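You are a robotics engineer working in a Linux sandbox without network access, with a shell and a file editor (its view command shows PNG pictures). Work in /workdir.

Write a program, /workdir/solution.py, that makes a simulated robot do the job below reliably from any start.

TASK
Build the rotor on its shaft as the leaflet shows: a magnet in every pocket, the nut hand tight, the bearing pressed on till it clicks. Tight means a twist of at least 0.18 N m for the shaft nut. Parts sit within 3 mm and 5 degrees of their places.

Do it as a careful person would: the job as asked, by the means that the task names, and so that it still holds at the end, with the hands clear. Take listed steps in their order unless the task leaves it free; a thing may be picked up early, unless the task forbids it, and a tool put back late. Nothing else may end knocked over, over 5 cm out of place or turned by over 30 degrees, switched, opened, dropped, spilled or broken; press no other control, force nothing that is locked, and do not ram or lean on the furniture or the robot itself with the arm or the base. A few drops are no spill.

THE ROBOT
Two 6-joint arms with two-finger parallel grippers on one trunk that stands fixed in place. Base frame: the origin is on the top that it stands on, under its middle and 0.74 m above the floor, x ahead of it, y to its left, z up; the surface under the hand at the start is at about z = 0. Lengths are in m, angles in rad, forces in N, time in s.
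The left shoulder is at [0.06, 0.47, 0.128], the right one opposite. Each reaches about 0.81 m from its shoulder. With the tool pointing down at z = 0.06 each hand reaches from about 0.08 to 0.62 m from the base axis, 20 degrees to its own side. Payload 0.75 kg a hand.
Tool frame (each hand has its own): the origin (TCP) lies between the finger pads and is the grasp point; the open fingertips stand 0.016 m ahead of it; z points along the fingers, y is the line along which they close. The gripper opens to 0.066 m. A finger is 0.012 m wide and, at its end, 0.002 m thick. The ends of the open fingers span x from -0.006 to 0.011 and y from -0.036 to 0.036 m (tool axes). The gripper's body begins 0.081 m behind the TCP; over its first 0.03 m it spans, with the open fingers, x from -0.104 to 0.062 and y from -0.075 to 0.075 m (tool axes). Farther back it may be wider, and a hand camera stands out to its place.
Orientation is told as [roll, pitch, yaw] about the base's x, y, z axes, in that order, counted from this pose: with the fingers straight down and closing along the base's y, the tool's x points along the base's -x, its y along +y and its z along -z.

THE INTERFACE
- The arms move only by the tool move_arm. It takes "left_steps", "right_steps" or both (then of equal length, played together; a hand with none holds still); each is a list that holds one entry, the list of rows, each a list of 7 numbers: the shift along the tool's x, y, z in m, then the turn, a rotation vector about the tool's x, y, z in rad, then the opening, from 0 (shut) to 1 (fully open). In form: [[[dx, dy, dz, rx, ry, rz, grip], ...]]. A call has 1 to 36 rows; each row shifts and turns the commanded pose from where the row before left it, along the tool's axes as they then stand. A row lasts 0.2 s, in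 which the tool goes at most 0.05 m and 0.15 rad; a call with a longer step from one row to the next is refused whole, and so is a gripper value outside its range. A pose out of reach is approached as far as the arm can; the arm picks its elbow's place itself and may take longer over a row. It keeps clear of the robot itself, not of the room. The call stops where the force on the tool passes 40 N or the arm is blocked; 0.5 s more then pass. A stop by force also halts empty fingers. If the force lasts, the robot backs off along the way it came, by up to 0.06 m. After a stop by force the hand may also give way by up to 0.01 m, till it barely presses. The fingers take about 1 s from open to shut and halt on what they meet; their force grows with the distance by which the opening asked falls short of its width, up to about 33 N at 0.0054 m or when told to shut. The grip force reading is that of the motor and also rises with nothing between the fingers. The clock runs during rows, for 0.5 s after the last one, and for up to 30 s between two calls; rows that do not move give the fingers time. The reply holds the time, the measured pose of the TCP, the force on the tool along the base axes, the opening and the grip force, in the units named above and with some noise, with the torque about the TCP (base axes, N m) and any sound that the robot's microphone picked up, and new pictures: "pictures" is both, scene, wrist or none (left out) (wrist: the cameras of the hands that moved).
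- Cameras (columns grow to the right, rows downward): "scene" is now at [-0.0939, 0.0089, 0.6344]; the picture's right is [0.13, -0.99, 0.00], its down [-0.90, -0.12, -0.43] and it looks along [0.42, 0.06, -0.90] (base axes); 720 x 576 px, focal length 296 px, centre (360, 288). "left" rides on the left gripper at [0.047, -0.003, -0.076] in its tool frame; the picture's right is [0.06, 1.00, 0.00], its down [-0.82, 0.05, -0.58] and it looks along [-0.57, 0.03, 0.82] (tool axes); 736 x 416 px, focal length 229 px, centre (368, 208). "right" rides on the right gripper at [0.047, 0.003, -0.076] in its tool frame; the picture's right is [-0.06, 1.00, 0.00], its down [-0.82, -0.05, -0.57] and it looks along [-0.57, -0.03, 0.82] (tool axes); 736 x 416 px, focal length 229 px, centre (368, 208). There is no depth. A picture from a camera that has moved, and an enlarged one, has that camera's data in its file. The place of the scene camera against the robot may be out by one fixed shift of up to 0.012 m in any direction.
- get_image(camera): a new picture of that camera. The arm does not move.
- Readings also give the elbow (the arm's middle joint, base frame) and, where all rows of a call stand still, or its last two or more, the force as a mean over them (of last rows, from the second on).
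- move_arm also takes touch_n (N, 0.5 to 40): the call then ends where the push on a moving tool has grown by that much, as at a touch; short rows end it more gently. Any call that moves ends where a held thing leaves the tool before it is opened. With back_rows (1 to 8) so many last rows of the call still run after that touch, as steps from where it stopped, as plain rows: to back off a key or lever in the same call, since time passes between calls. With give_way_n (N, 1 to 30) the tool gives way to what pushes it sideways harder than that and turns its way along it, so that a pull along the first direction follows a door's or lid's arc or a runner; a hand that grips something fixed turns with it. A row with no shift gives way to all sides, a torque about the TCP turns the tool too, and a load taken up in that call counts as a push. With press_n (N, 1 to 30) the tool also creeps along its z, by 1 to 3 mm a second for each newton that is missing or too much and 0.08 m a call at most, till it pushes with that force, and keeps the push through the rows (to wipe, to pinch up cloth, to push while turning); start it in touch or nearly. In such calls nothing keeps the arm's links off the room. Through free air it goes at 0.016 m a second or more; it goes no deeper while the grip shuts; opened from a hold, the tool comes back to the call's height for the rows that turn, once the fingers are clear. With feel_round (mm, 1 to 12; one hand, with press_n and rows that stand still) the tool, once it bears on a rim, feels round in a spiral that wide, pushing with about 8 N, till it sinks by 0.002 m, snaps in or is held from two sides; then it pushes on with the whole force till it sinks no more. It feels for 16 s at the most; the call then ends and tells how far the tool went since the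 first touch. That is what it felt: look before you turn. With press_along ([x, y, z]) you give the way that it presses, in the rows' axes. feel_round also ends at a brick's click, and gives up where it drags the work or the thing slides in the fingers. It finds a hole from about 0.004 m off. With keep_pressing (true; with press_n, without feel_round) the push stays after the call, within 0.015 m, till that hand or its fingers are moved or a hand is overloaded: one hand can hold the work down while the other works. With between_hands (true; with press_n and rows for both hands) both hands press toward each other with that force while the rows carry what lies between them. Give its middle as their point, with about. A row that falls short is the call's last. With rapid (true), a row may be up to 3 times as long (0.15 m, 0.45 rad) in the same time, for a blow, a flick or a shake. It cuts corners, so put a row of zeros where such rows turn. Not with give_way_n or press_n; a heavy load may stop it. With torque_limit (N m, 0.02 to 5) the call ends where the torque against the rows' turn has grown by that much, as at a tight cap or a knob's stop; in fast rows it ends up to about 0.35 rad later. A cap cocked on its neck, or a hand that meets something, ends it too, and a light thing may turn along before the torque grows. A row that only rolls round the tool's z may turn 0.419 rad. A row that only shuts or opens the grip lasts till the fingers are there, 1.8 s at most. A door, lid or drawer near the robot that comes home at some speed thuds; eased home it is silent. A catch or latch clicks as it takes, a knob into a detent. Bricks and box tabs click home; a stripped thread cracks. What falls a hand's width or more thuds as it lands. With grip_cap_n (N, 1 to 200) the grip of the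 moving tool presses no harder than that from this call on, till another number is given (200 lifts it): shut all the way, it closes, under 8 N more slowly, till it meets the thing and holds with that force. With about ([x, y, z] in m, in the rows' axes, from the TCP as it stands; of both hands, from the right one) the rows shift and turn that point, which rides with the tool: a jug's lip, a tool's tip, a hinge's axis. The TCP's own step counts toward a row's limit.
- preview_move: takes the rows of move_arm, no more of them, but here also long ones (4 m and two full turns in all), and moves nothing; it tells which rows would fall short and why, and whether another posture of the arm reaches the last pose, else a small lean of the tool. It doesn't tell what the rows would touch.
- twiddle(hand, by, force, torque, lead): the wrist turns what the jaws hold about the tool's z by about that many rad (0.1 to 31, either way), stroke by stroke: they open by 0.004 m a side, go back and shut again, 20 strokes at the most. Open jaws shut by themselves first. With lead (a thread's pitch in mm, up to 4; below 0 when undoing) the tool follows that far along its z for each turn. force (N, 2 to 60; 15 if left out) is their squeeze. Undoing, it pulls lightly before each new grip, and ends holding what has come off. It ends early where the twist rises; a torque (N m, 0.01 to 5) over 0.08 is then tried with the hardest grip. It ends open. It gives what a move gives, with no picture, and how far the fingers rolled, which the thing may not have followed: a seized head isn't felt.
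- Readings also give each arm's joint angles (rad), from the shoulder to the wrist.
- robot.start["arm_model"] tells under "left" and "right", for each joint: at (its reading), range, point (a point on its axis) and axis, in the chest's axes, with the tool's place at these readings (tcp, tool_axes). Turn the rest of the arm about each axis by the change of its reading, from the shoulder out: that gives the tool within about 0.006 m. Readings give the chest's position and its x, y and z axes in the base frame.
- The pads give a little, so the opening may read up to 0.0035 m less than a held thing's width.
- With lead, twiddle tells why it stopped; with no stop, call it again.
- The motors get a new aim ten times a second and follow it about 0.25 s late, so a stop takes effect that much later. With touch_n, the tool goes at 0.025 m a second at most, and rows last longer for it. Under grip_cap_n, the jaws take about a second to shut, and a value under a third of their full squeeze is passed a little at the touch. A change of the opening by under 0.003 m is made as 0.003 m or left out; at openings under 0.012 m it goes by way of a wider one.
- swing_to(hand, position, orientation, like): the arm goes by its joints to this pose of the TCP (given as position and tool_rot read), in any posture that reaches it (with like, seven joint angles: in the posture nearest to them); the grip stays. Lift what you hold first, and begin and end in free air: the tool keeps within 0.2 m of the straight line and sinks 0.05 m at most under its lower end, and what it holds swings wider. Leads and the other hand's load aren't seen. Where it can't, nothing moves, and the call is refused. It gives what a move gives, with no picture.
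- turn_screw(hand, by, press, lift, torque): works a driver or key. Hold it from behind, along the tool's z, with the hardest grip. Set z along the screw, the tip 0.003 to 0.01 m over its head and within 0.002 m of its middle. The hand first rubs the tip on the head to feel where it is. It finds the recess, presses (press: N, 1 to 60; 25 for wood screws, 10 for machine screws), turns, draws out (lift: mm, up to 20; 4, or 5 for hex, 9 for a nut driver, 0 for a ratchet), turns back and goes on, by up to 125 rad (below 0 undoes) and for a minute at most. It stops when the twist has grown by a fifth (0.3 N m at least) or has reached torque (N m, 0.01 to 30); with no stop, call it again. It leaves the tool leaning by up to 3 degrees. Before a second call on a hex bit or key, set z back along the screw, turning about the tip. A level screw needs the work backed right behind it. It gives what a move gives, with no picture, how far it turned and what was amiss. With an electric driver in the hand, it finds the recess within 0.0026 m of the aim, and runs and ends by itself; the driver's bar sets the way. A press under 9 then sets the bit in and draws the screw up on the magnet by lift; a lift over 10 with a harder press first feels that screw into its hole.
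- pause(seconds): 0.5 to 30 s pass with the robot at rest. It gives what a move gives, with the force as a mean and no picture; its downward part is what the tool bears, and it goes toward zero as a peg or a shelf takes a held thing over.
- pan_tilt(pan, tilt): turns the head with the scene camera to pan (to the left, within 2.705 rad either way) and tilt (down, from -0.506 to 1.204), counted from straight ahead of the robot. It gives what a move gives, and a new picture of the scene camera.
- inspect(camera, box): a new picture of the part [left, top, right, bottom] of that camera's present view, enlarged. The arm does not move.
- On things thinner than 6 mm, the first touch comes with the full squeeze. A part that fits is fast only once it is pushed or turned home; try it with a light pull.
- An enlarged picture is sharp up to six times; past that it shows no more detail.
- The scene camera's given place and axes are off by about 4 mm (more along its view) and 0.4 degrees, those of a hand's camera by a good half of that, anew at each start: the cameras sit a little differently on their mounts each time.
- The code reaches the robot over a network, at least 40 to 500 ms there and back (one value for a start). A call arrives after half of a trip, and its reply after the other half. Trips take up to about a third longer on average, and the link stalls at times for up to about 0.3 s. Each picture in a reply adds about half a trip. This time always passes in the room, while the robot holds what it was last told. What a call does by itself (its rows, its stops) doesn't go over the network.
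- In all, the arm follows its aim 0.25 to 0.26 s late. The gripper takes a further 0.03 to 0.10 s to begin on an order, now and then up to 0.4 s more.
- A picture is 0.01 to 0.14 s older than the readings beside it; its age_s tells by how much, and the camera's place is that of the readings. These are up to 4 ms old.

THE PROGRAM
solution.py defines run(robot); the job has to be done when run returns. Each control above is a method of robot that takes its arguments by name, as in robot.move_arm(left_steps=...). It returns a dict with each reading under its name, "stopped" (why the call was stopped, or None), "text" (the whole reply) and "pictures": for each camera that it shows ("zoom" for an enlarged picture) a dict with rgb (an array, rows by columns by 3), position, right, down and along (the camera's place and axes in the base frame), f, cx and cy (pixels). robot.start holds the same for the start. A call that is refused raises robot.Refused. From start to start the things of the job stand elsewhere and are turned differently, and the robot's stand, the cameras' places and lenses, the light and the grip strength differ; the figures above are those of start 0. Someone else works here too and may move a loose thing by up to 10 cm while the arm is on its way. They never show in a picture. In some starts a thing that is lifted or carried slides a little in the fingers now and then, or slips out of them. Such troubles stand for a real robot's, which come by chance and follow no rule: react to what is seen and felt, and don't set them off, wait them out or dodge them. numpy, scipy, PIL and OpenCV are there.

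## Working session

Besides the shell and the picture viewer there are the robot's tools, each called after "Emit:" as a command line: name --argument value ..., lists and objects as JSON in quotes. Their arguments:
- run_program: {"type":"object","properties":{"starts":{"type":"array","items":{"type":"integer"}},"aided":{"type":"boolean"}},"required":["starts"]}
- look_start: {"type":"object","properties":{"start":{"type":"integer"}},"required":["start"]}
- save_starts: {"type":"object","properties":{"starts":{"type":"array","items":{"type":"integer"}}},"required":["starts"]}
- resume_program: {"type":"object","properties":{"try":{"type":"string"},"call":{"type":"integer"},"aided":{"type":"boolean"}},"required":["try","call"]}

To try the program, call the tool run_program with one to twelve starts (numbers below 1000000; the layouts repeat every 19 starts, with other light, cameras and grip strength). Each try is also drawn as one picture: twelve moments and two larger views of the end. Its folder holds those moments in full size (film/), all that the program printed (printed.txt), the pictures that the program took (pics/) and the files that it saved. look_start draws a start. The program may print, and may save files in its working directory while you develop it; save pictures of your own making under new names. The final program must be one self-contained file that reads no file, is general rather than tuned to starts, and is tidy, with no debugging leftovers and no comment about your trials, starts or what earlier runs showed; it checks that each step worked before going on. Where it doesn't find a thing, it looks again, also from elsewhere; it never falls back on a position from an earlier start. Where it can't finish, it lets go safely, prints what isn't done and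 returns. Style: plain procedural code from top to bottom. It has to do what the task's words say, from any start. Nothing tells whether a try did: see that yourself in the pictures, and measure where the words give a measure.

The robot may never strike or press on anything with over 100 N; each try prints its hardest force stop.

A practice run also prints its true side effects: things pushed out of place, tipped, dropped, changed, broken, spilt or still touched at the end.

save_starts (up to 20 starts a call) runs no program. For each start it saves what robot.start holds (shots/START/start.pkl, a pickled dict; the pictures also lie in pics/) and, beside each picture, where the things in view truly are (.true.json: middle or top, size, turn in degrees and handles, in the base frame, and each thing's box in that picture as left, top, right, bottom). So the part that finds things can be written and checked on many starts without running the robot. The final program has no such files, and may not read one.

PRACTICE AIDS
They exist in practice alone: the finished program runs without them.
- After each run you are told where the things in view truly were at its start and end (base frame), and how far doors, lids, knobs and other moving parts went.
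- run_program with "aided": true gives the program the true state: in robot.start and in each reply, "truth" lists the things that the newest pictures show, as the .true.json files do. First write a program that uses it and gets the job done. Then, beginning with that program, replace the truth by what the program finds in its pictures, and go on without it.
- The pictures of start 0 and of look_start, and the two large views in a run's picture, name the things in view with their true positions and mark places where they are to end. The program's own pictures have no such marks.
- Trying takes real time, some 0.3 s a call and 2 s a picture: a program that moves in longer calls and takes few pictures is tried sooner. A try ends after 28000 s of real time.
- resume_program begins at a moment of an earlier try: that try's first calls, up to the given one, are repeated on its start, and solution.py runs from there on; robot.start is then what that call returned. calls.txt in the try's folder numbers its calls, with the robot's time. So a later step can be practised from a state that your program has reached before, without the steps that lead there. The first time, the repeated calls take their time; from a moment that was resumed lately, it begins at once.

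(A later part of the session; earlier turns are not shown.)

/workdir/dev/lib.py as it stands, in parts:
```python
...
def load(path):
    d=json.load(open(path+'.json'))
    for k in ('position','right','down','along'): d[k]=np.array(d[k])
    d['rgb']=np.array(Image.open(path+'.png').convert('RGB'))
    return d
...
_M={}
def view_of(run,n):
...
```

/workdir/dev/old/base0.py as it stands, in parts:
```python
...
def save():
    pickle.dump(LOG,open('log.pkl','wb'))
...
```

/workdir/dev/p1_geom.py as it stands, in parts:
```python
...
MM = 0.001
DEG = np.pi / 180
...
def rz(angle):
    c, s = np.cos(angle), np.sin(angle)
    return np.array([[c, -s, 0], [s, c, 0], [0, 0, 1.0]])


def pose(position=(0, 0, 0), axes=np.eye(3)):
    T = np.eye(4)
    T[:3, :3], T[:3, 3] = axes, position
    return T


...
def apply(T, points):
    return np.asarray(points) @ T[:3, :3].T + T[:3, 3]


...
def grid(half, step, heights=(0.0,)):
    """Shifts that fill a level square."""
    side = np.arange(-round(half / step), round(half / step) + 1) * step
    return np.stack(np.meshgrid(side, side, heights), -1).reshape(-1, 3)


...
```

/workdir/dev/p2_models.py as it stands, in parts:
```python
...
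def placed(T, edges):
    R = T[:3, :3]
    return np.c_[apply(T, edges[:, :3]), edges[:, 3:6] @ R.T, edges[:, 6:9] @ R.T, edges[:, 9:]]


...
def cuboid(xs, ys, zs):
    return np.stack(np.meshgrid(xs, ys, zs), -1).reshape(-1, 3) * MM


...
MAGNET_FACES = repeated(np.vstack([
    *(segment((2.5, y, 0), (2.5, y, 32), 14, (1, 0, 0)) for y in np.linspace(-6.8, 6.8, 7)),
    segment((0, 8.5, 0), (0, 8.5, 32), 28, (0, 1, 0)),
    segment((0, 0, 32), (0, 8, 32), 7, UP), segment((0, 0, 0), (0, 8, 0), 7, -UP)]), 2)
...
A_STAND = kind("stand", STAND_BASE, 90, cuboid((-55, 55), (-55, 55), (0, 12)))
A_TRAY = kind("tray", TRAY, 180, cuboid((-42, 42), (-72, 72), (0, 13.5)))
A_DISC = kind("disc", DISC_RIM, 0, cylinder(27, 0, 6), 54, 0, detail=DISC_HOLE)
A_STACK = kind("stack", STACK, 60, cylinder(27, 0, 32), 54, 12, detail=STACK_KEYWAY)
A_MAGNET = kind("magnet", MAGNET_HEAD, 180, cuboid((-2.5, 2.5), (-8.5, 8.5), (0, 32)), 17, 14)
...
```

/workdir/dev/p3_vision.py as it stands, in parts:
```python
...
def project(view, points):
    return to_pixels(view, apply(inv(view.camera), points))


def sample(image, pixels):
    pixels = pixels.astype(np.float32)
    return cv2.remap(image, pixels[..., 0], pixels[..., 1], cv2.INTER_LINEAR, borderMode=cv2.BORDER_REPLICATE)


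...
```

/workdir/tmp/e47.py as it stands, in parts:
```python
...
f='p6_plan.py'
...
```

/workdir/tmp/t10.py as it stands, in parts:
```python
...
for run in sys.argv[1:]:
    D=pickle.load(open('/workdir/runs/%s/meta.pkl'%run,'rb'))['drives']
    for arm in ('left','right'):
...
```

```bash
cd /workdir; grep pan_tilt runs/066_start1054/calls.txt; ls runs/066_start1054/pics | grep scene.png | sort -n | tr '\n' ' '; cat > dev/strip.py <<'EOF'
import glob, json, sys
from PIL import Image, ImageDraw
run,lo,hi=sys.argv[1],int(sys.argv[2]),int(sys.argv[3]); cols=int(sys.argv[4]) if len(sys.argv)>4 else 7
num=lambda q:int(q.split('/')[-1].split('_')[0])
ps=sorted([q for q in glob.glob('runs/%s/pics/*_zoom.png'%run) if json.load(open(q[:-3]+'json'))['position'][2]<0.45 and lo<=num(q)<=hi],key=num)
W=1720//cols; H=W*416//736
M=Image.new('RGB',(W*cols,H*((len(ps)+cols-1)//cols)))
for i,p in enumerate(ps):
    im=Image.open(p).convert('RGB').resize((W,H)); ImageDraw.Draw(im).text((3,3),'%d'%num(p),fill='yellow'); M.paste(im,(i%cols*W,i//cols*H))
M.save('/tmp/ev.png')
EOF
```

```text
3 5.7 s pan_tilt
70 125.6 s pan_tilt
398 719.2 s pan_tilt
581 1125.4 s pan_tilt
759 1513.1 s pan_tilt
000_scene.png 003_scene.png 004_scene.png 087_scene.png 088_scene.png 445_scene.png 446_scene.png 636_scene.png 637_scene.png 819_scene.png 820_scene.png 
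```

View /workdir/runs/066_start1054/film.png

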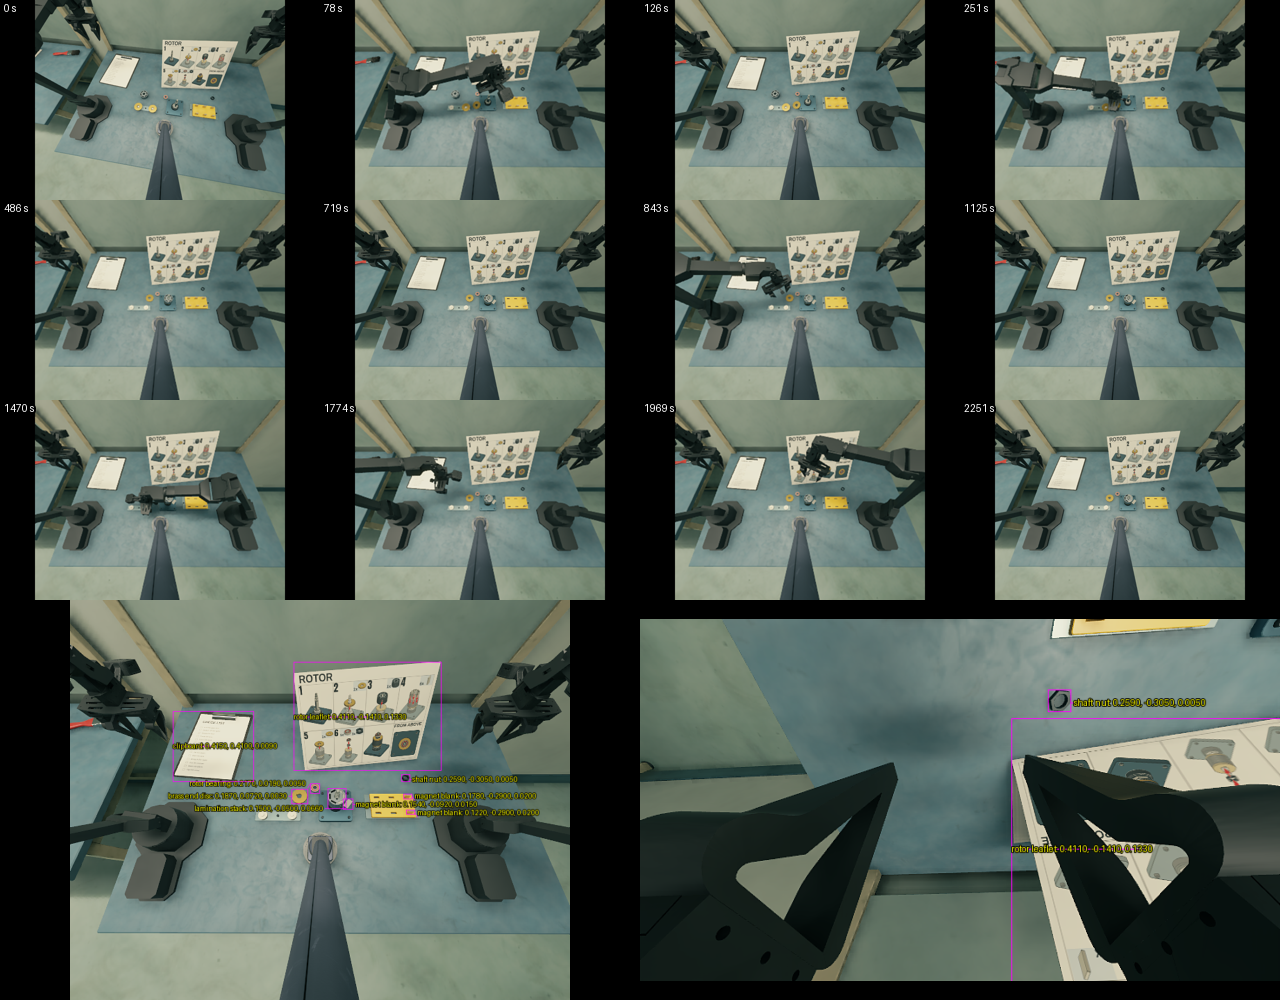

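```bash
cd /workdir; python3 dev/strip.py 066_start1054 740 1000 8
```

```text
(no output)
```

View /tmp/ev.png

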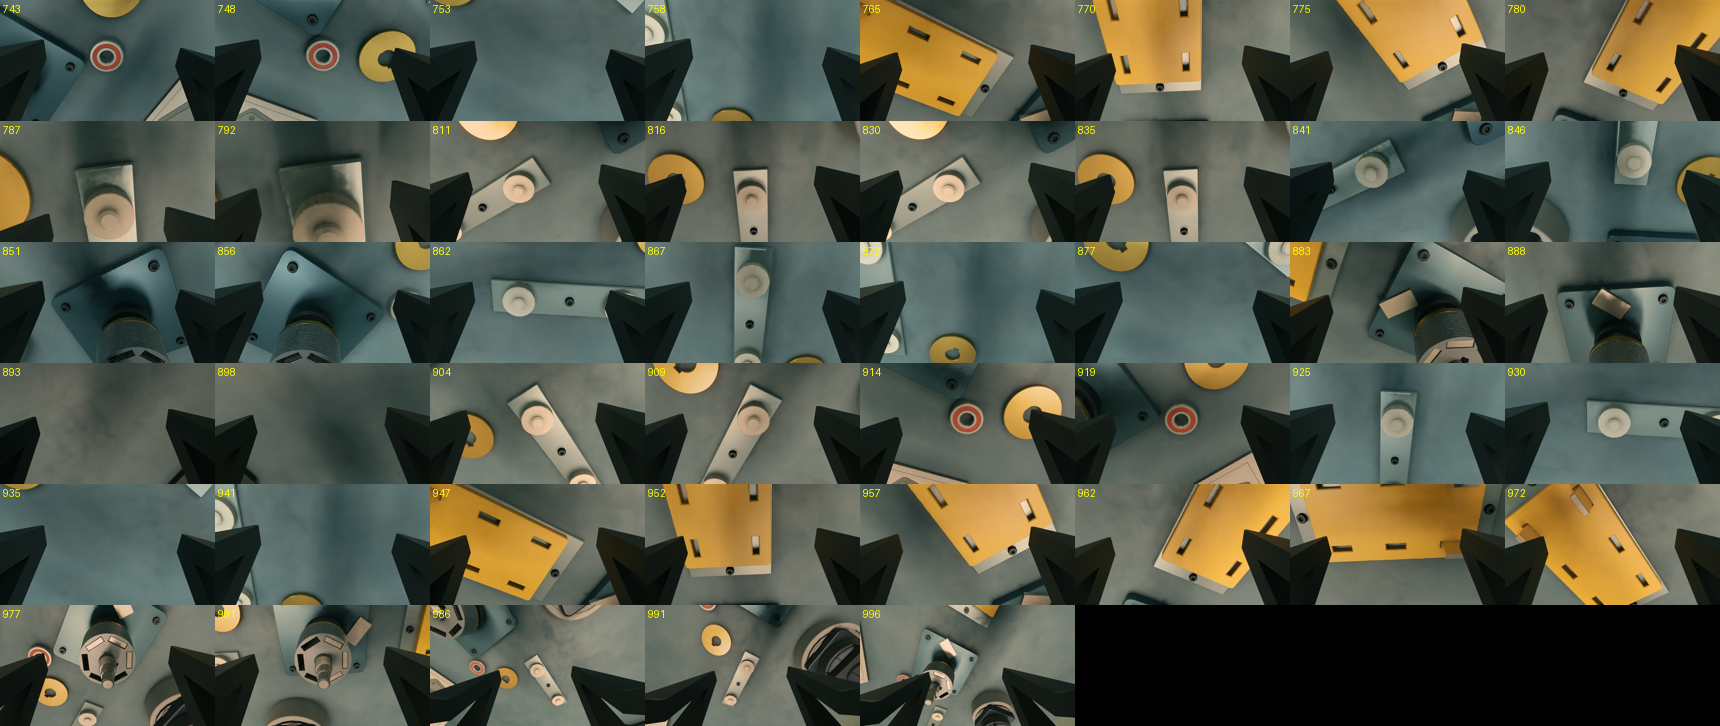

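```bash
cd /workdir; cat dev/p3_vision.py | grep -v '  #D$'; python3 - <<'EOF'
from PIL import Image
import numpy as np
for n,(u,v) in ((883,(375,205)),(888,(365,208))):
    a=np.array(Image.open('runs/066_start1054/pics/%d_zoom.png'%n).convert('RGB')).astype(float)
    p=np.median(a[v-8:v+8,u-8:u+8].reshape(-1,3),0); print(n,p,np.sqrt(p[0]/p[2]), 'median img',np.median(a.reshape(-1,3),0))
EOF
```

```text
# ---------------------------------------------------------------- finding outlines in pictures


def camera_pose(picture):
    axes = np.c_[picture["right"], picture["down"], picture["along"]]
    return pose(picture["position"], Rotation.from_matrix(axes).as_matrix())


def make_view(picture, camera):
    """A picture with its camera's pose. Square roots of the colours even out dark and light."""
    image = cv2.GaussianBlur(np.sqrt(picture["rgb"].astype(np.float32) * 255), (0, 0), 0.8)
    return SimpleNamespace(image=image, camera=camera, f=picture["f"], hidden=np.zeros(image.shape[:2], np.uint8),
                           centre=np.array([picture["cx"], picture["cy"]]) - 0.5)


def to_pixels(view, points):
    """Pixels of points that are given in the camera's frame."""
    return points[..., :2] / np.maximum(points[..., 2:], 0.004) * view.f + view.centre


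def project(view, points):
    return to_pixels(view, apply(inv(view.camera), points))


def sample(image, pixels):
    pixels = pixels.astype(np.float32)
    return cv2.remap(image, pixels[..., 0], pixels[..., 1], cv2.INTER_LINEAR, borderMode=cv2.BORDER_REPLICATE)


def hide(view, points, margin=2):
    """Marks what a convex solid covers in the view."""
    hull = cv2.convexHull(np.round(project(view, points)).astype(np.int32))
    cv2.fillConvexPoly(view.hidden, hull, 1)
    cv2.polylines(view.hidden, [hull], True, 1, 2 * margin + 1)


def unshaded(view, T, edges, solids):
    """The samples that the part's own upright cylinders (radius, foot, top) leave in sight."""
    P = edges[:, :3] / MM
    ray = apply(inv(T), view.camera[:3, 3]) / MM - P
    keep = np.ones(len(P), bool)
    for radius, foot, top in solids:
        nearest = -np.sum(P[:, :2] * ray[:, :2], 1) / np.sum(ray[:, :2] ** 2, 1)
        along = np.clip(nearest, (foot - P[:, 2]) / ray[:, 2], (top - P[:, 2]) / ray[:, 2])
        keep &= (P[:, 2] > foot + 0.3) | (norm(P[:, :2] + along[:, None] * ray[:, :2]) > radius)
    return edges[keep]


def facing_samples(view, T, edges):
    """Of the samples that face the camera: point in the camera's frame, pixel, outward normal, colour."""
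    E = placed(inv(view.camera) @ T, edges)
    E = E[(np.sum(E[:, 6:9] * unit(E[:, :3]), 1) < -0.04) & (E[:, 2] > 0.02)]
    pixels = to_pixels(view, E[:, :3])
    tangent = unit(to_pixels(view, E[:, :3] + 1e-4 * E[:, 3:6]) - pixels)
    return E[:, :3], pixels, np.c_[-tangent[:, 1], tangent[:, 0]], E[:, 9:]


def in_sight(view, pixels):
    size = np.array(view.hidden.shape[::-1])
    u, v = np.clip(np.round(pixels), 0, size - 1).astype(int).T
    return np.all((pixels > 3) & (pixels < size - 4), 1) & (view.hidden[v, u] == 0)


def nearest_edges(view, pixels, normals, colours, reach, spread):
    """How far along each normal the likeliest edge lies (px), and its contrast (0 for none)."""
    steps = np.arange(-np.ceil(reach) - 1, np.ceil(reach) + 1.1, 0.5)
    across = pixels[:, None] + steps[:, None] * normals[:, None]
    tangents = np.c_[normals[:, 1], -normals[:, 0]][:, None]
    profile = np.mean([sample(view.image, across + k * spread * tangents) for k in (-1, -0.5, 0, 0.5, 1)], 0)
    slope = profile[:, 2:] - profile[:, :-2]
    slope = np.where(colours.any(1)[:, None], np.einsum("nkc,nc->nk", slope, colours), norm(slope))
    before, here, after, steps = slope[:, :-2], slope[:, 1:-1], slope[:, 2:], steps[2:-2]
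    peak = (here >= before) & (here > after) & (here > 2)
    score = peak * np.sqrt(np.abs(here)) * np.exp(-(steps / reach) ** 2)
    best = np.arange(len(pixels)), score.argmax(1)
    bend = np.minimum(before[best] - 2 * here[best] + after[best], -1e-6)
    offset = steps[best[1]] + np.clip(0.25 * (before[best] - after[best]) / bend, -0.5, 0.5)
    return offset, here[best] * peak[best]


def measure(view, T, edges, reach):
    """For the samples in sight: offset to the picture's edge (m), its contrast, how the offset
    changes with a nudge of the pose, and the size of a pixel there."""
    points, pixels, normals, colours = facing_samples(view, T, edges)
    seen = in_sight(view, pixels)
    if seen.sum() < 3:
        return np.zeros(0), np.zeros(0), np.zeros((0, 6)), MM
    points, pixels, normals, colours = points[seen], pixels[seen], normals[seen], colours[seen]
    pixel = np.median(points[:, 2]) / view.f
    spread = np.clip(0.5 * MM / pixel, 1, 4)
    offset, contrast = nearest_edges(view, pixels, normals, colours, max(reach / pixel, 1.8), spread)
    way = np.c_[normals, -np.sum(normals * points[:, :2], 1) / points[:, 2]] * (view.f * pixel / points[:, 2:])
    way = way @ view.camera[:3, :3].T
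    return offset * pixel, contrast, np.c_[way, np.cross(apply(view.camera, points) - T[:3, 3], way)], pixel


def support(view, T, edges):
    """The share of the samples in sight that lie on an edge of the picture, and their number."""
    offset, contrast, _, pixel = measure(view, T, edges, 0.7 * MM)
    good = (contrast > 2.8) & (np.abs(offset) < max(0.35 * MM, pixel))
    return (good.mean() if len(good) else 0.0), len(good)


def closeness(view, T, edges):
    """Like the support, but finer: 1 where all samples lie exactly on clear edges."""
    offset, contrast, _, _ = measure(view, T, edges, 0.5 * MM)
    return np.sum(np.minimum(contrast / 8, 1) * np.exp(-(offset / (0.3 * MM)) ** 2)) / max(len(offset), 1)


def certainty(view, T, edges):
    """Like the closeness, but high only if the edges on every side are there, and most of them in sight."""
    _, pixels, normals, _ = facing_samples(view, T, edges)
    offset, contrast, _, _ = measure(view, T, edges, 0.5 * MM)
    if len(offset) < 10:
        return 0.0
    seen = in_sight(view, pixels)
    outward = (normals * np.sign(np.sum(normals * (pixels - pixels.mean(0)), 1))[:, None])[seen]
    alike = np.exp(12 * (outward @ outward.T - 1))
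    good = alike @ (np.minimum(contrast / 8, 1) * np.exp(-(offset / (0.45 * MM)) ** 4)) / alike.sum(1)
    return np.exp(np.average(np.log(good + 0.02), weights=1 / alike.sum(1))) * min(1, 1.5 * seen.mean())


def fit(views, T, edges, doubt, reaches=(2.5, 1.6, 1.0, 0.6, 0.5)):
    """Refines a part's pose in one view or a list of them. doubt: how far it may be off, for
    the shift along (mm) and the turn about (degrees) the base's axes. reaches: in mm."""
    expected, firmness = T, np.diag(1 / (np.array(doubt) * np.repeat([MM, DEG], 3)) ** 2)
    for reach in reaches:
        measures = [measure(view, T, edges, reach * MM) for view in np.atleast_1d(views)]
        offset, contrast, J = (np.concatenate([entry[k] for entry in measures]) for k in range(3))
        scatter = max(0.25 * reach * MM, 0.6 * max(entry[3] for entry in measures))
        away, change = difference(T, expected), np.zeros(6)
        for _ in range(6):
            weight = np.minimum(contrast / 8, 1) / (scatter ** 2 + (offset - J @ change) ** 2) / 3
            change = np.linalg.solve(J.T @ (weight[:, None] * J) + firmness, J.T @ (weight * offset) - firmness @ away)
        T = nudged(T, change)
    return T


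def edge_maps(view, scale, colours):
    """For each colour and each of 16 directions, how clearly such an edge runs through each pixel."""
    image = cv2.resize(view.image, None, fx=scale, fy=scale, interpolation=cv2.INTER_AREA)
    gx, gy = (cv2.Sobel(image, cv2.CV_32F, *order) / 8 for order in ((1, 0), (0, 1)))
    hidden = cv2.resize(view.hidden, image.shape[1::-1], interpolation=cv2.INTER_NEAREST) > 0
    maps = np.zeros((len(colours), 16) + image.shape[:2], np.float32)
    for k in range(16):
        c, s = float(np.cos(k * np.pi / 8)), float(np.sin(k * np.pi / 8))
        across, along = c * gx + s * gy, c * gy - s * gx
        for i, colour in enumerate(colours.astype(np.float32)):
            slope = across @ colour - np.abs(along @ colour) if colour.any() else norm(across) - norm(along)
            clarity = np.where(hidden, 0, np.maximum(slope, 0) / (np.abs(slope) + 4)).astype(np.float32)
            maps[i, k] = cv2.blur(cv2.dilate(clarity, np.ones((3, 3))), (3, 3))
    maps[:, :, hidden] = 0.2
    maps[..., [0, -1], :] = maps[..., [0, -1]] = 0.1
    return maps


def match_scores(view, poses, edges, shifts, pixel):
    """How well the outline lies on the picture's edges, for each pose with each shift."""
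    camera = inv(view.camera)
    depth = np.median(apply(camera, [T[:3, 3] for T in poses])[:, 2])
    scale = min(1.0, max(depth, 0.08) / view.f / pixel)
    colours = np.unique(edges[:, 9:], axis=0)
    maps = edge_maps(view, scale, colours)
    height, width = maps.shape[2:]
    steps = np.float32(camera[:3, :3] @ shifts.T)
    f, cx, cy = np.float32(np.r_[view.f, view.centre + 0.5] * scale)
    scores = np.zeros((len(poses), len(shifts)), np.float32)
    for row, T in enumerate(poses):
        points, _, normals, wanted = facing_samples(view, T, edges)
        ways = np.round(np.arctan2(normals[:, 1], normals[:, 0]) * 8 / np.pi).astype(int) % 16
        layers = np.int32(norm(wanted[:, None] - colours).argmin(1) * 16 + ways)[:, None]
        x, y, z = np.float32(points.T[:, :, None]) + steps[:, None]
        zoom = f / np.maximum(z, 0.004)
        u, v = np.int32(np.clip(x * zoom + cx, 0, width - 1)), np.int32(np.clip(y * zoom + cy, 0, height - 1))
        scores[row] = maps.take((layers * height + v) * width + u).sum(0) / max(len(points), 1)
    return scores


def best_places(views, poses, edges, shifts, pixel, count=1, apart=0.02):
    """Tries each pose with each shift in one view or a list of them, at a coarseness of pixel (m).
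    Gives the best results that lie apart from each other."""
    scores = sum(match_scores(view, poses, edges, shifts, pixel) for view in np.atleast_1d(views)) + 1
    places, found = np.array([T[:3, 3] for T in poses]), []
    while len(found) < count and scores.any():
        i, k = np.unravel_index(scores.argmax(), scores.shape)
        found.append(shifted(poses[i], shifts[k]))
        scores[norm(places[:, None] + shifts - found[-1][:3, 3]) < apart] = 0
    return found


def turned(T, angles):
    """The pose turned about its own z by each of the angles (degrees)."""
    return [T @ pose(axes=rz(a * DEG)) for a in angles]


def thinned(edges, count):
    return edges[::max(1, len(edges) // count)]


def locate(view, part, centres, half, pixel, count):
    """Looks for a part that lies level within half of any of the centres.
    Gives (support, pose) for so many of its likeliest places, best first."""
    turns = np.linspace(0, part.period, int(part.period * DEG * part.radius / (2.5 * pixel)) + 1, endpoint=False)
    poses = [T for centre in centres for T in turned(pose(centre), turns)]
    apart = 1.2 * part.radius if len(centres) > 1 else 0.0025
    found = []
    for T in best_places(view, poses, thinned(part.outline, 110), grid(half, pixel), pixel, count, apart):
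        edges = unshaded(view, T, part.outline, STAND_SOLIDS if part is A_STAND else [])
        T = fit(view, T, edges, (5, 5, 2, 0.3, 0.3, 10), np.maximum(np.array([2, 1.5, 1, 0.6, 0.4]) * pixel / MM, 0.5))
        share, seen = support(view, T, edges)
        found.append((share * min(1, 2 * seen / max(1, len(facing_samples(view, T, edges)[0]))), T))
    return sorted(found, key=lambda entry: -entry[0])


def closest_fit(view, poses, edges, shifts, doubt):
    """Of all these poses with all these small shifts, the one that fits best once it is refined."""
    starts = best_places(view, poses, thinned(edges, 110), shifts, 0.0006, 10, 0.0021)
    fits = [fit(view, T, edges, doubt, (1.3, 0.9, 0.6, 0.5, 0.4)) for T in starts]
    return max(fits, key=lambda T: closeness(view, T, edges))


883 [150. 131.  99.] 1.2309149097933274 median img [63. 78. 66.]
888 [70. 68. 51.] 1.1715583722580123 median img [85. 97. 89.]
```

```bash
cd /workdir; cat dev/off.py; cat dev/looks.py | head -60; ls runs/*/meta.pkl | wc -l; ls -d runs/0[3-6]* | wc -l
```

```text
# offline harness: the program's functions with a job from a checkpoint
import glob, pickle, os, sys, time
for _f in sorted(glob.glob('/workdir/dev/p[1-9]_*.py')):
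    exec(compile(''.join(l for l in open(_f) if not l.rstrip().endswith('#D')), _f, 'exec'))
np.set_printoptions(precision=2, suppress=True, linewidth=200)
def xyh(T): return np.r_[T[:3, 3] / MM, heading(T) / DEG, lean(T) / DEG].round(1)
def job_of(run, n=None, step=None):
    cks = [pickle.load(open(f, 'rb')) for f in glob.glob('/workdir/runs/%s/ck_*.pkl' % run)]
    ck = [c for c in cks if c['n'] == n or c['left'] == step][0]
    job = SimpleNamespace(**ck['rest']); job.arms = [SimpleNamespace(**a) for a in ck['arms']]; job.last = job.arms[0]
    for k in ('view', 'first_view'):
        v = pickle.load(open('/workdir/runs/%s/%s' % (run, ck['extra'][k]), 'rb')); v.image = v.image.astype(np.float32); setattr(job, k, v)
    for a in job.arms: a.barred = []
    return job
def lying(part, xy, z, yaw, how):
    axes = rz(yaw) @ {'up': np.eye(3), 'flat': rot((0, np.pi / 2, 0)), 'side': rot((np.pi / 2, 0, 0))}[how]
    T = pose(axes=axes) @ pose(-part.height / 2 * UP)
    return shifted(T, np.r_[xy, z] - apply(T, part.solid)[:, 2].min() * UP)
exec(open('/workdir/dev/lib.py').read())
import re
src=''.join(open(f).read() for f in sorted(glob.glob('/workdir/dev/p[1-9]_*.py')))
exec('\n'.join(l for l in src.split('\n') if not l.endswith('  #D')))
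def cases(pattern='032_*'):
    out=[]
    for run in sorted(glob.glob('/workdir/runs/'+pattern)):
        M=pickle.load(open(run+'/meta.pkl','rb')); run=run.split('/')[-1]
        for L in M.get('looks',[]):
            off=L['stand'][:3,3]-np.round(L['stand'][:3,3]/0.05)*0.05
            truth={tuple(t['centre']):t for n in L['ns'] for t in M[n]['truth'] if 'magnet' in t['name']}
            known=[s.mean(0) for s in L['loose']+L['built'] if len(s)==8 and np.ptp(s[:,2])>0.03]
            L['truth']=[dict(t,c=np.array(t['centre'])+off) for t in truth.values() if all(norm(np.array(t['centre'])+off-k)>0.007 for k in known)]
            L['target']=[t for t in L['truth'] if all(norm(t['c']-s)>0.004 for s in L['strays']) and norm((t['c']-L['centre'])[:2])<0.04 and (t['c'][2]>0.06)==(L['centre'][2]>0)]
            L['run']=run; out.append(L)
    return out
def judge(L,P):
    """'ok', 'near' (right place, wrong way), 'other' stray, or 'false'"""
    if P is None: return 'none',None
    c=apply(P,0.016*UP)
    for t in sorted(L['truth'],key=lambda t:norm(t['c']-c))[:1]:
        d=c-t['c']; tilt=min(t.get('tilt',0),180-t.get('tilt',0)); dl=min(lean(P)/DEG,180-lean(P)/DEG)-tilt
        y=P[:3,1]; dy=wrap(np.arctan2(y[1],y[0])/DEG-t['yaw'],180) if abs(y[2])<0.7 else 0
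        e=np.r_[d/MM,dl,dy].round(0)
        if norm(d)<0.02: return ('ok' if norm(d[:2])<0.0075 and abs(d[2])<0.005 and abs(dl)<10 and abs(dy)<12 else 'near')+('' if any(t is u for u in L['target']) else '*'),e
    return 'false',None
184
214
```

```bash
cd /workdir; cat dev/lib.py; python3 - <<'EOF'
import pickle
M=pickle.load(open('runs/052_start124/meta.pkl','rb'))
print([k for k in M if isinstance(k,str)])
ks=[k for k in M if not isinstance(k,str)]
for k in ks[:16]:
    m=M[k]; print(k, m['arm'] and m['arm']['name'], [(round(r[0],2),r[1],len(e)) for r,T,e in m['items']][:3])
EOF
grep -E 'on shaft|lying|pocket' runs/052_start124/log.txt | head -12; nproc
```

```text
import sys, pickle, glob, json, time
from PIL import Image
for _f in ('p1_geom','p2_models','p3_vision','dbg'):
    exec(open('/workdir/dev/%s.py'%_f).read())
np.set_printoptions(precision=2, suppress=True, linewidth=200)
def load(path):
    d=json.load(open(path+'.json'))
    for k in ('position','right','down','along'): d[k]=np.array(d[k])
    d['rgb']=np.array(Image.open(path+'.png').convert('RGB'))
    return d
def tool_pose(r,h):
    return pose(r[h+'_position'],Rotation.from_euler('xyz',r[h+'_tool_rot']).as_matrix()@FINGERS_DOWN)
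def sweep(run):
    L=pickle.load(open(run+'/log.pkl','rb'))
    files=sorted(f[:-4] for f in glob.glob(run+'/pics/*.png') if not f.split('/')[-1].startswith('000'))
    out=[];k=0;last=None
    for t,r,p in L:
        if 'left_position' in r: last=r
        for c in p:
            out.append((t,c,files[k],last,r));k+=1
    return out

_M={}
def view_of(run,n):
    run='/workdir/runs/'+run
    if run not in _M: _M[run]=pickle.load(open(run+'/meta.pkl','rb')),sorted((f for f in glob.glob(run+'/pics/*.png') if not f.split('/')[-1].startswith('000')),key=lambda f:(int(f.split('/')[-1].split('_')[0]),f))
    M,files=_M[run]; m=M[n]
    f=run+'/scene_%03d.jpg'%n
    if not glob.glob(f): f=files[M['pics'][n]]
    v=make_view(dict(rgb=np.array(Image.open(f).convert('RGB')),**m['pic']),m['camera'])
    if m['arm']:
        keep=v.camera; v.camera=m['arm']['mount']
        for s in finger_solids(m['arm']['gap']): hide(v,s)
        v.camera=keep
    return v,m
U=np.repeat([MM,DEG],3)
def xyh(T): return np.r_[T[:3, 3] / MM, heading(T) / DEG, lean(T) / DEG].round(1)
['drives', 'pics']
4 None []
10 None [(np.float64(1.0), 50, 100), (np.float64(1.0), 25, 100), (np.float64(1.0), 55, 120)]
11 None [(np.float64(1.0), 84, 84)]
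13 right [(np.float64(0.9), 180, 318), (np.float64(0.63), 186, 320), (np.float64(0.51), 157, 292)]
15 right [(np.float64(0.9), 179, 305), (np.float64(0.47), 169, 291)]
17 right [(np.float64(0.85), 175, 301), (np.float64(0.82), 173, 297)]
19 right [(np.float64(0.82), 182, 314)]
22 None [(np.float64(0.93), 84, 84)]
24 left [(np.float64(0.84), 180, 318), (np.float64(0.48), 158, 291)]
26 left [(np.float64(0.81), 175, 302), (np.float64(0.41), 173, 293)]
28 left [(np.float64(0.84), 175, 304), (np.float64(0.7), 171, 297)]
30 left [(np.float64(0.77), 181, 315)]
34 left [(np.float64(0.85), 53, 120)]
38 left [(np.float64(0.85), 54, 120)]
43 left [(np.float64(0.95), 55, 120)]
48 left [(np.float64(0.82), 108, 228)]
[ 34    50s] lying disc 0.85 [110.2  83.4  13.6  -0.    0.1] TRUE [115  92  17] -120.0
[ 38    54s] lying disc 0.85 [110.1  83.4  13.8  -0.1   0.2] TRUE [115  92  17] -120.0
[ 68    96s] on shaft disc 0.84 0.95 [ 146.4  -58.6   44.  -179.7    0. ] TRUE [150 -50  47] -90.0
[ 72   102s] lying stack 0.99 [212.6  63.    0.   47.8   0.1] TRUE [217  71  16] -43.0
[ 77   112s] lying stack 1.00 [212.4  62.7  -0.2  47.6   0.3] TRUE [217  71  16] -43.0
[135   198s] lying stack 0.99 [169.4 103.6  -0.    5.8   0.1] TRUE [174 111  16] -84.0
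[140   207s] lying stack 0.99 [169.  103.6  -0.    5.8   0.1] TRUE [174 111  16] -84.0
[179   255s] lying stack 0.98 [165.4 114.5  -0.   12.2   0.1] TRUE [171 123  16] -78.0
[184   263s] lying stack 0.99 [165.2 114.4   0.   12.1   0.2] TRUE [171 123  16] -78.0
[219   328s] on shaft stack 0.76 0.95 [ 146.   -58.5   49.5 -179.7    0.1] TRUE [150 -50  66] -90.0
[224   341s] lying magnet 1.00 [ 117.9 -199.2    4.8    0.3    0.1] TRUE [ 122 -190   20] -90.0
[227   343s] lying magnet 1.00 [ 117.7 -199.     4.6    0.3    0.1] TRUE [ 122 -190   20] -90.0
2
```

```bash
cd /workdir; cat > /tmp/col.py <<'EOF'
exec(open('/workdir/dev/lib.py').read())
import re
parts=dict(disc=A_DISC,stack=A_STACK,magnet=A_MAGNET)
rows=[]
runs=[r.split('/')[-2] for r in sorted(glob.glob('/workdir/runs/*/meta.pkl'))]
runs=[r for r in runs if '043'<=r[:3]<='052']
seen=set()
for run in runs:
    L=open('/workdir/runs/%s/log.txt'%run).read()
    if 'calib' not in L or run[4:] in seen: continue
    seen.add(run[4:])
    M=pickle.load(open('/workdir/runs/%s/meta.pkl'%run,'rb'))
    ref={}
    try:
        cal=[int(x) for x in re.findall(r'\[ *(\d+) +\d+s\] calib',L)]
        for n in cal:
            v,m=view_of(run,n); a=m['arm']['name']
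            t=v.image[v.hidden==0]; h=cv2.erode(v.hidden,np.ones((15,15))); f=v.image[h>0]
            ref.setdefault(a,[]).append((np.median(t[:,0]/t[:,2]),np.median(f[:,0]/(f[:,2]+1e-6)) if len(f) else np.nan))
        ref={a:np.nanmedian(x,0) for a,x in ref.items()}
        for n,what,name,xs in re.findall(r'\[ *(\d+) +\d+s\] (on shaft|lying) (disc|stack|magnet) (?:0\.[6-9]\d|1\.00)[ \d.]*\[([^\]]*)\]',L):
            n=int(n); x=np.array(xs.split(),float); T=pose(x[:3]*MM,rz(x[3]*DEG)); v,m=view_of(run,n); a=m['arm']['name']
            part=parts[name]
            if name=='magnet':
                faces=placed(T,MAGNET_FACES); top=faces[faces[:,8]>0.99,:3]
                red,_,blue=sample(v.image,project(v,top)[None])[0].T
                rows.append((run,a,n,'magnet top',np.median(red/blue),*ref[a]))
                pts=apply(T,cuboid((-12,12),np.arange(-8,9,2),[9])); red,_,blue=sample(v.image,project(v,pts)[None])[0].T
                rows.append((run,a,n,'tray',np.median(red/blue),*ref[a]))
            else:
                corners = apply(T, part.solid)
                points = corners.mean(0) + (corners - corners.mean(0)) * np.linspace(0.55, 0.85, 6)[:, None, None]
                red, _, blue = sample(v.image, project(v, points)).T
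                rows.append((run,a,n,what+' '+name,np.median(red/blue),*ref[a]))
    except Exception as e: print(run,repr(e))
    _M.clear()
pickle.dump(rows,open('/tmp/col.pkl','wb'))
print(len(seen))
for kind_ in sorted({r[3] for r in rows}):
    X=np.array([r[4:] for r in rows if r[3]==kind_])
    q=lambda x:np.percentile(x,[0,2,50,98,100]).round(2)
    print('%-15s %4d raw'%(kind_,len(X)),q(X[:,0]),'/table',q(X[:,0]/X[:,1]),'/finger',q(X[:,0]/X[:,2]))
X=np.array(list({(r[0],r[1]):r[5:] for r in rows}.values())); print('table',np.percentile(X[:,0],[0,2,50,98,100]),'finger',np.percentile(X[:,1],[0,2,50,98,100]))
EOF
time python3 /tmp/col.py
```

```text
15
lying disc        62 raw [1.36 1.43 1.57 1.66 1.67] /table [1.69 1.7  1.8  1.91 1.93] /finger [1.7  1.75 1.9  2.03 2.04]
lying stack       34 raw [0.85 0.85 0.93 0.97 0.97] /table [1.04 1.04 1.07 1.1  1.1 ] /finger [1.07 1.07 1.12 1.16 1.16]
magnet top       200 raw [0.98 0.99 1.04 1.11 1.13] /table [1.14 1.14 1.2  1.24 1.25] /finger [1.17 1.18 1.26 1.34 1.34]
on shaft disc     29 raw [1.43 1.43 1.55 1.64 1.66] /table [1.67 1.69 1.79 1.87 1.88] /finger [1.72 1.73 1.88 2.   2.01]
on shaft stack    15 raw [0.88 0.88 0.97 1.01 1.02] /table [1.08 1.08 1.1  1.14 1.14] /finger [1.11 1.11 1.17 1.2  1.2 ]
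tray             200 raw [0.83 0.84 1.48 1.9  1.94] /table [0.96 0.97 1.71 2.22 2.27] /finger [1.   1.06 1.79 2.41 2.46]
table [0.8  0.8  0.87 0.91 0.92] finger [0.75 0.76 0.82 0.89 0.9 ]
real	0m9.715s
user	0m7.983s
sys	0m0.340s
```

```bash
cd /workdir; sed -i "s/runs=\[r for r in runs if '043'<=r\[:3\]<='052'\]/runs=[r for r in runs if '020'<=r[:3]<='059'][::-1]/; s/cuboid((-12,12),np.arange(-8,9,2),\[9\])/cuboid((-5,5),np.arange(-8,9,2),[9])/" /tmp/col.py; time python3 /tmp/col.py 2>&1 | tail -12; cat > /tmp/col2.py <<'EOF'
exec(open('/workdir/dev/lib.py').read())
import re
parts=dict(disc=A_DISC,stack=A_STACK,tray=A_TRAY,stand=A_STAND)
rows=[];seen=set()
for run in [r.split('/')[-2] for r in sorted(glob.glob('/workdir/runs/*/meta.pkl'))][::-1]:
    if run<'020': continue
    L=open('/workdir/runs/%s/log.txt'%run).read()
    if 'calib' not in L or run[4:] in seen: continue
    seen.add(run[4:])
    try:
        for n,name,rest in re.findall(r'\[ *(\d+) +\d+s\] scene (disc|stack|tray|stand) (.*)',L)[:4]:
            v,m=view_of(run,int(n)); red,_,blue=sample(v.image,project(v,grid(0.2,0.01)+(0.15,0,0))[None]).T; cast=np.median(red/blue)
            for xs in re.findall(r'array\(\[([^\]]*)\]',rest):
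                x=np.array(xs.split(','),float); T=pose(x[:3]*MM,rz(x[3]*DEG)); corners = apply(T, parts[name].solid)
                points = corners.mean(0) + (corners - corners.mean(0)) * np.linspace(0.55, 0.85, 6)[:, None, None]
                red, _, blue = sample(v.image, project(v, points)).T
                rows.append((run,name,np.median(red/blue),cast))
    except Exception as e: print(run,repr(e))
    _M.clear()
print(len(seen))
q=lambda x:np.percentile(x,[0,2,50,98,100]).round(2)
for k in parts:
    X=np.array([r[2:] for r in rows if r[1]==k]); print(k,len(X),'raw',q(X[:,0]),'/table',q(X[:,0]/X[:,1]),'table',q(X[:,1]))
EOF
python3 /tmp/col2.py 2>&1 | tail
```

```text
126
lying disc       408 raw [1.34 1.41 1.58 1.69 1.75] /table [1.58 1.69 1.81 1.91 1.97] /finger [1.69 1.76 1.91 2.04 2.11]
lying stack      244 raw [0.81 0.83 0.93 1.   1.03] /table [1.   1.01 1.07 1.1  1.12] /finger [1.07 1.08 1.13 1.19 1.22]
magnet top      1347 raw [0.93 0.96 1.04 1.11 1.13] /table [1.09 1.12 1.18 1.24 1.27] /finger [1.13 1.19 1.26 1.34 1.39]
on shaft disc    178 raw [1.34 1.41 1.54 1.68 1.77] /table [1.57 1.61 1.78 1.89 1.96] /finger [1.68 1.72 1.88 2.04 2.1 ]
on shaft stack    96 raw [0.83 0.86 0.96 1.02 1.03] /table [1.03 1.04 1.1  1.14 1.15] /finger [1.1  1.11 1.17 1.23 1.25]
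tray            1347 raw [0.81 0.87 1.68 1.95 2.18] /table [0.91 1.   1.93 2.19 2.45] /finger [0.93 1.07 2.05 2.4  2.63]
table [0.75 0.79 0.87 0.94 0.95] finger [0.68 0.74 0.82 0.9  0.94]
126
disc 250 raw [1.23 1.33 1.53 1.69 1.73] /table [1.43 1.49 1.71 1.89 1.91] table [0.79 0.81 0.89 0.97 0.99]
stack 126 raw [0.8  0.81 0.91 1.01 1.03] /table [0.93 0.96 1.02 1.1  1.12] table [0.79 0.82 0.89 0.96 0.99]
tray 125 raw [1.48 1.58 1.74 1.92 2.  ] /table [1.7  1.74 1.98 2.13 2.14] table [0.79 0.82 0.89 0.96 0.99]
stand 126 raw [0.68 0.71 0.8  0.86 0.88] /table [0.83 0.85 0.88 0.94 0.95] table [0.79 0.82 0.89 0.96 0.99]
real	1m7.720s
user	0m54.826s
sys	0m2.341s
```

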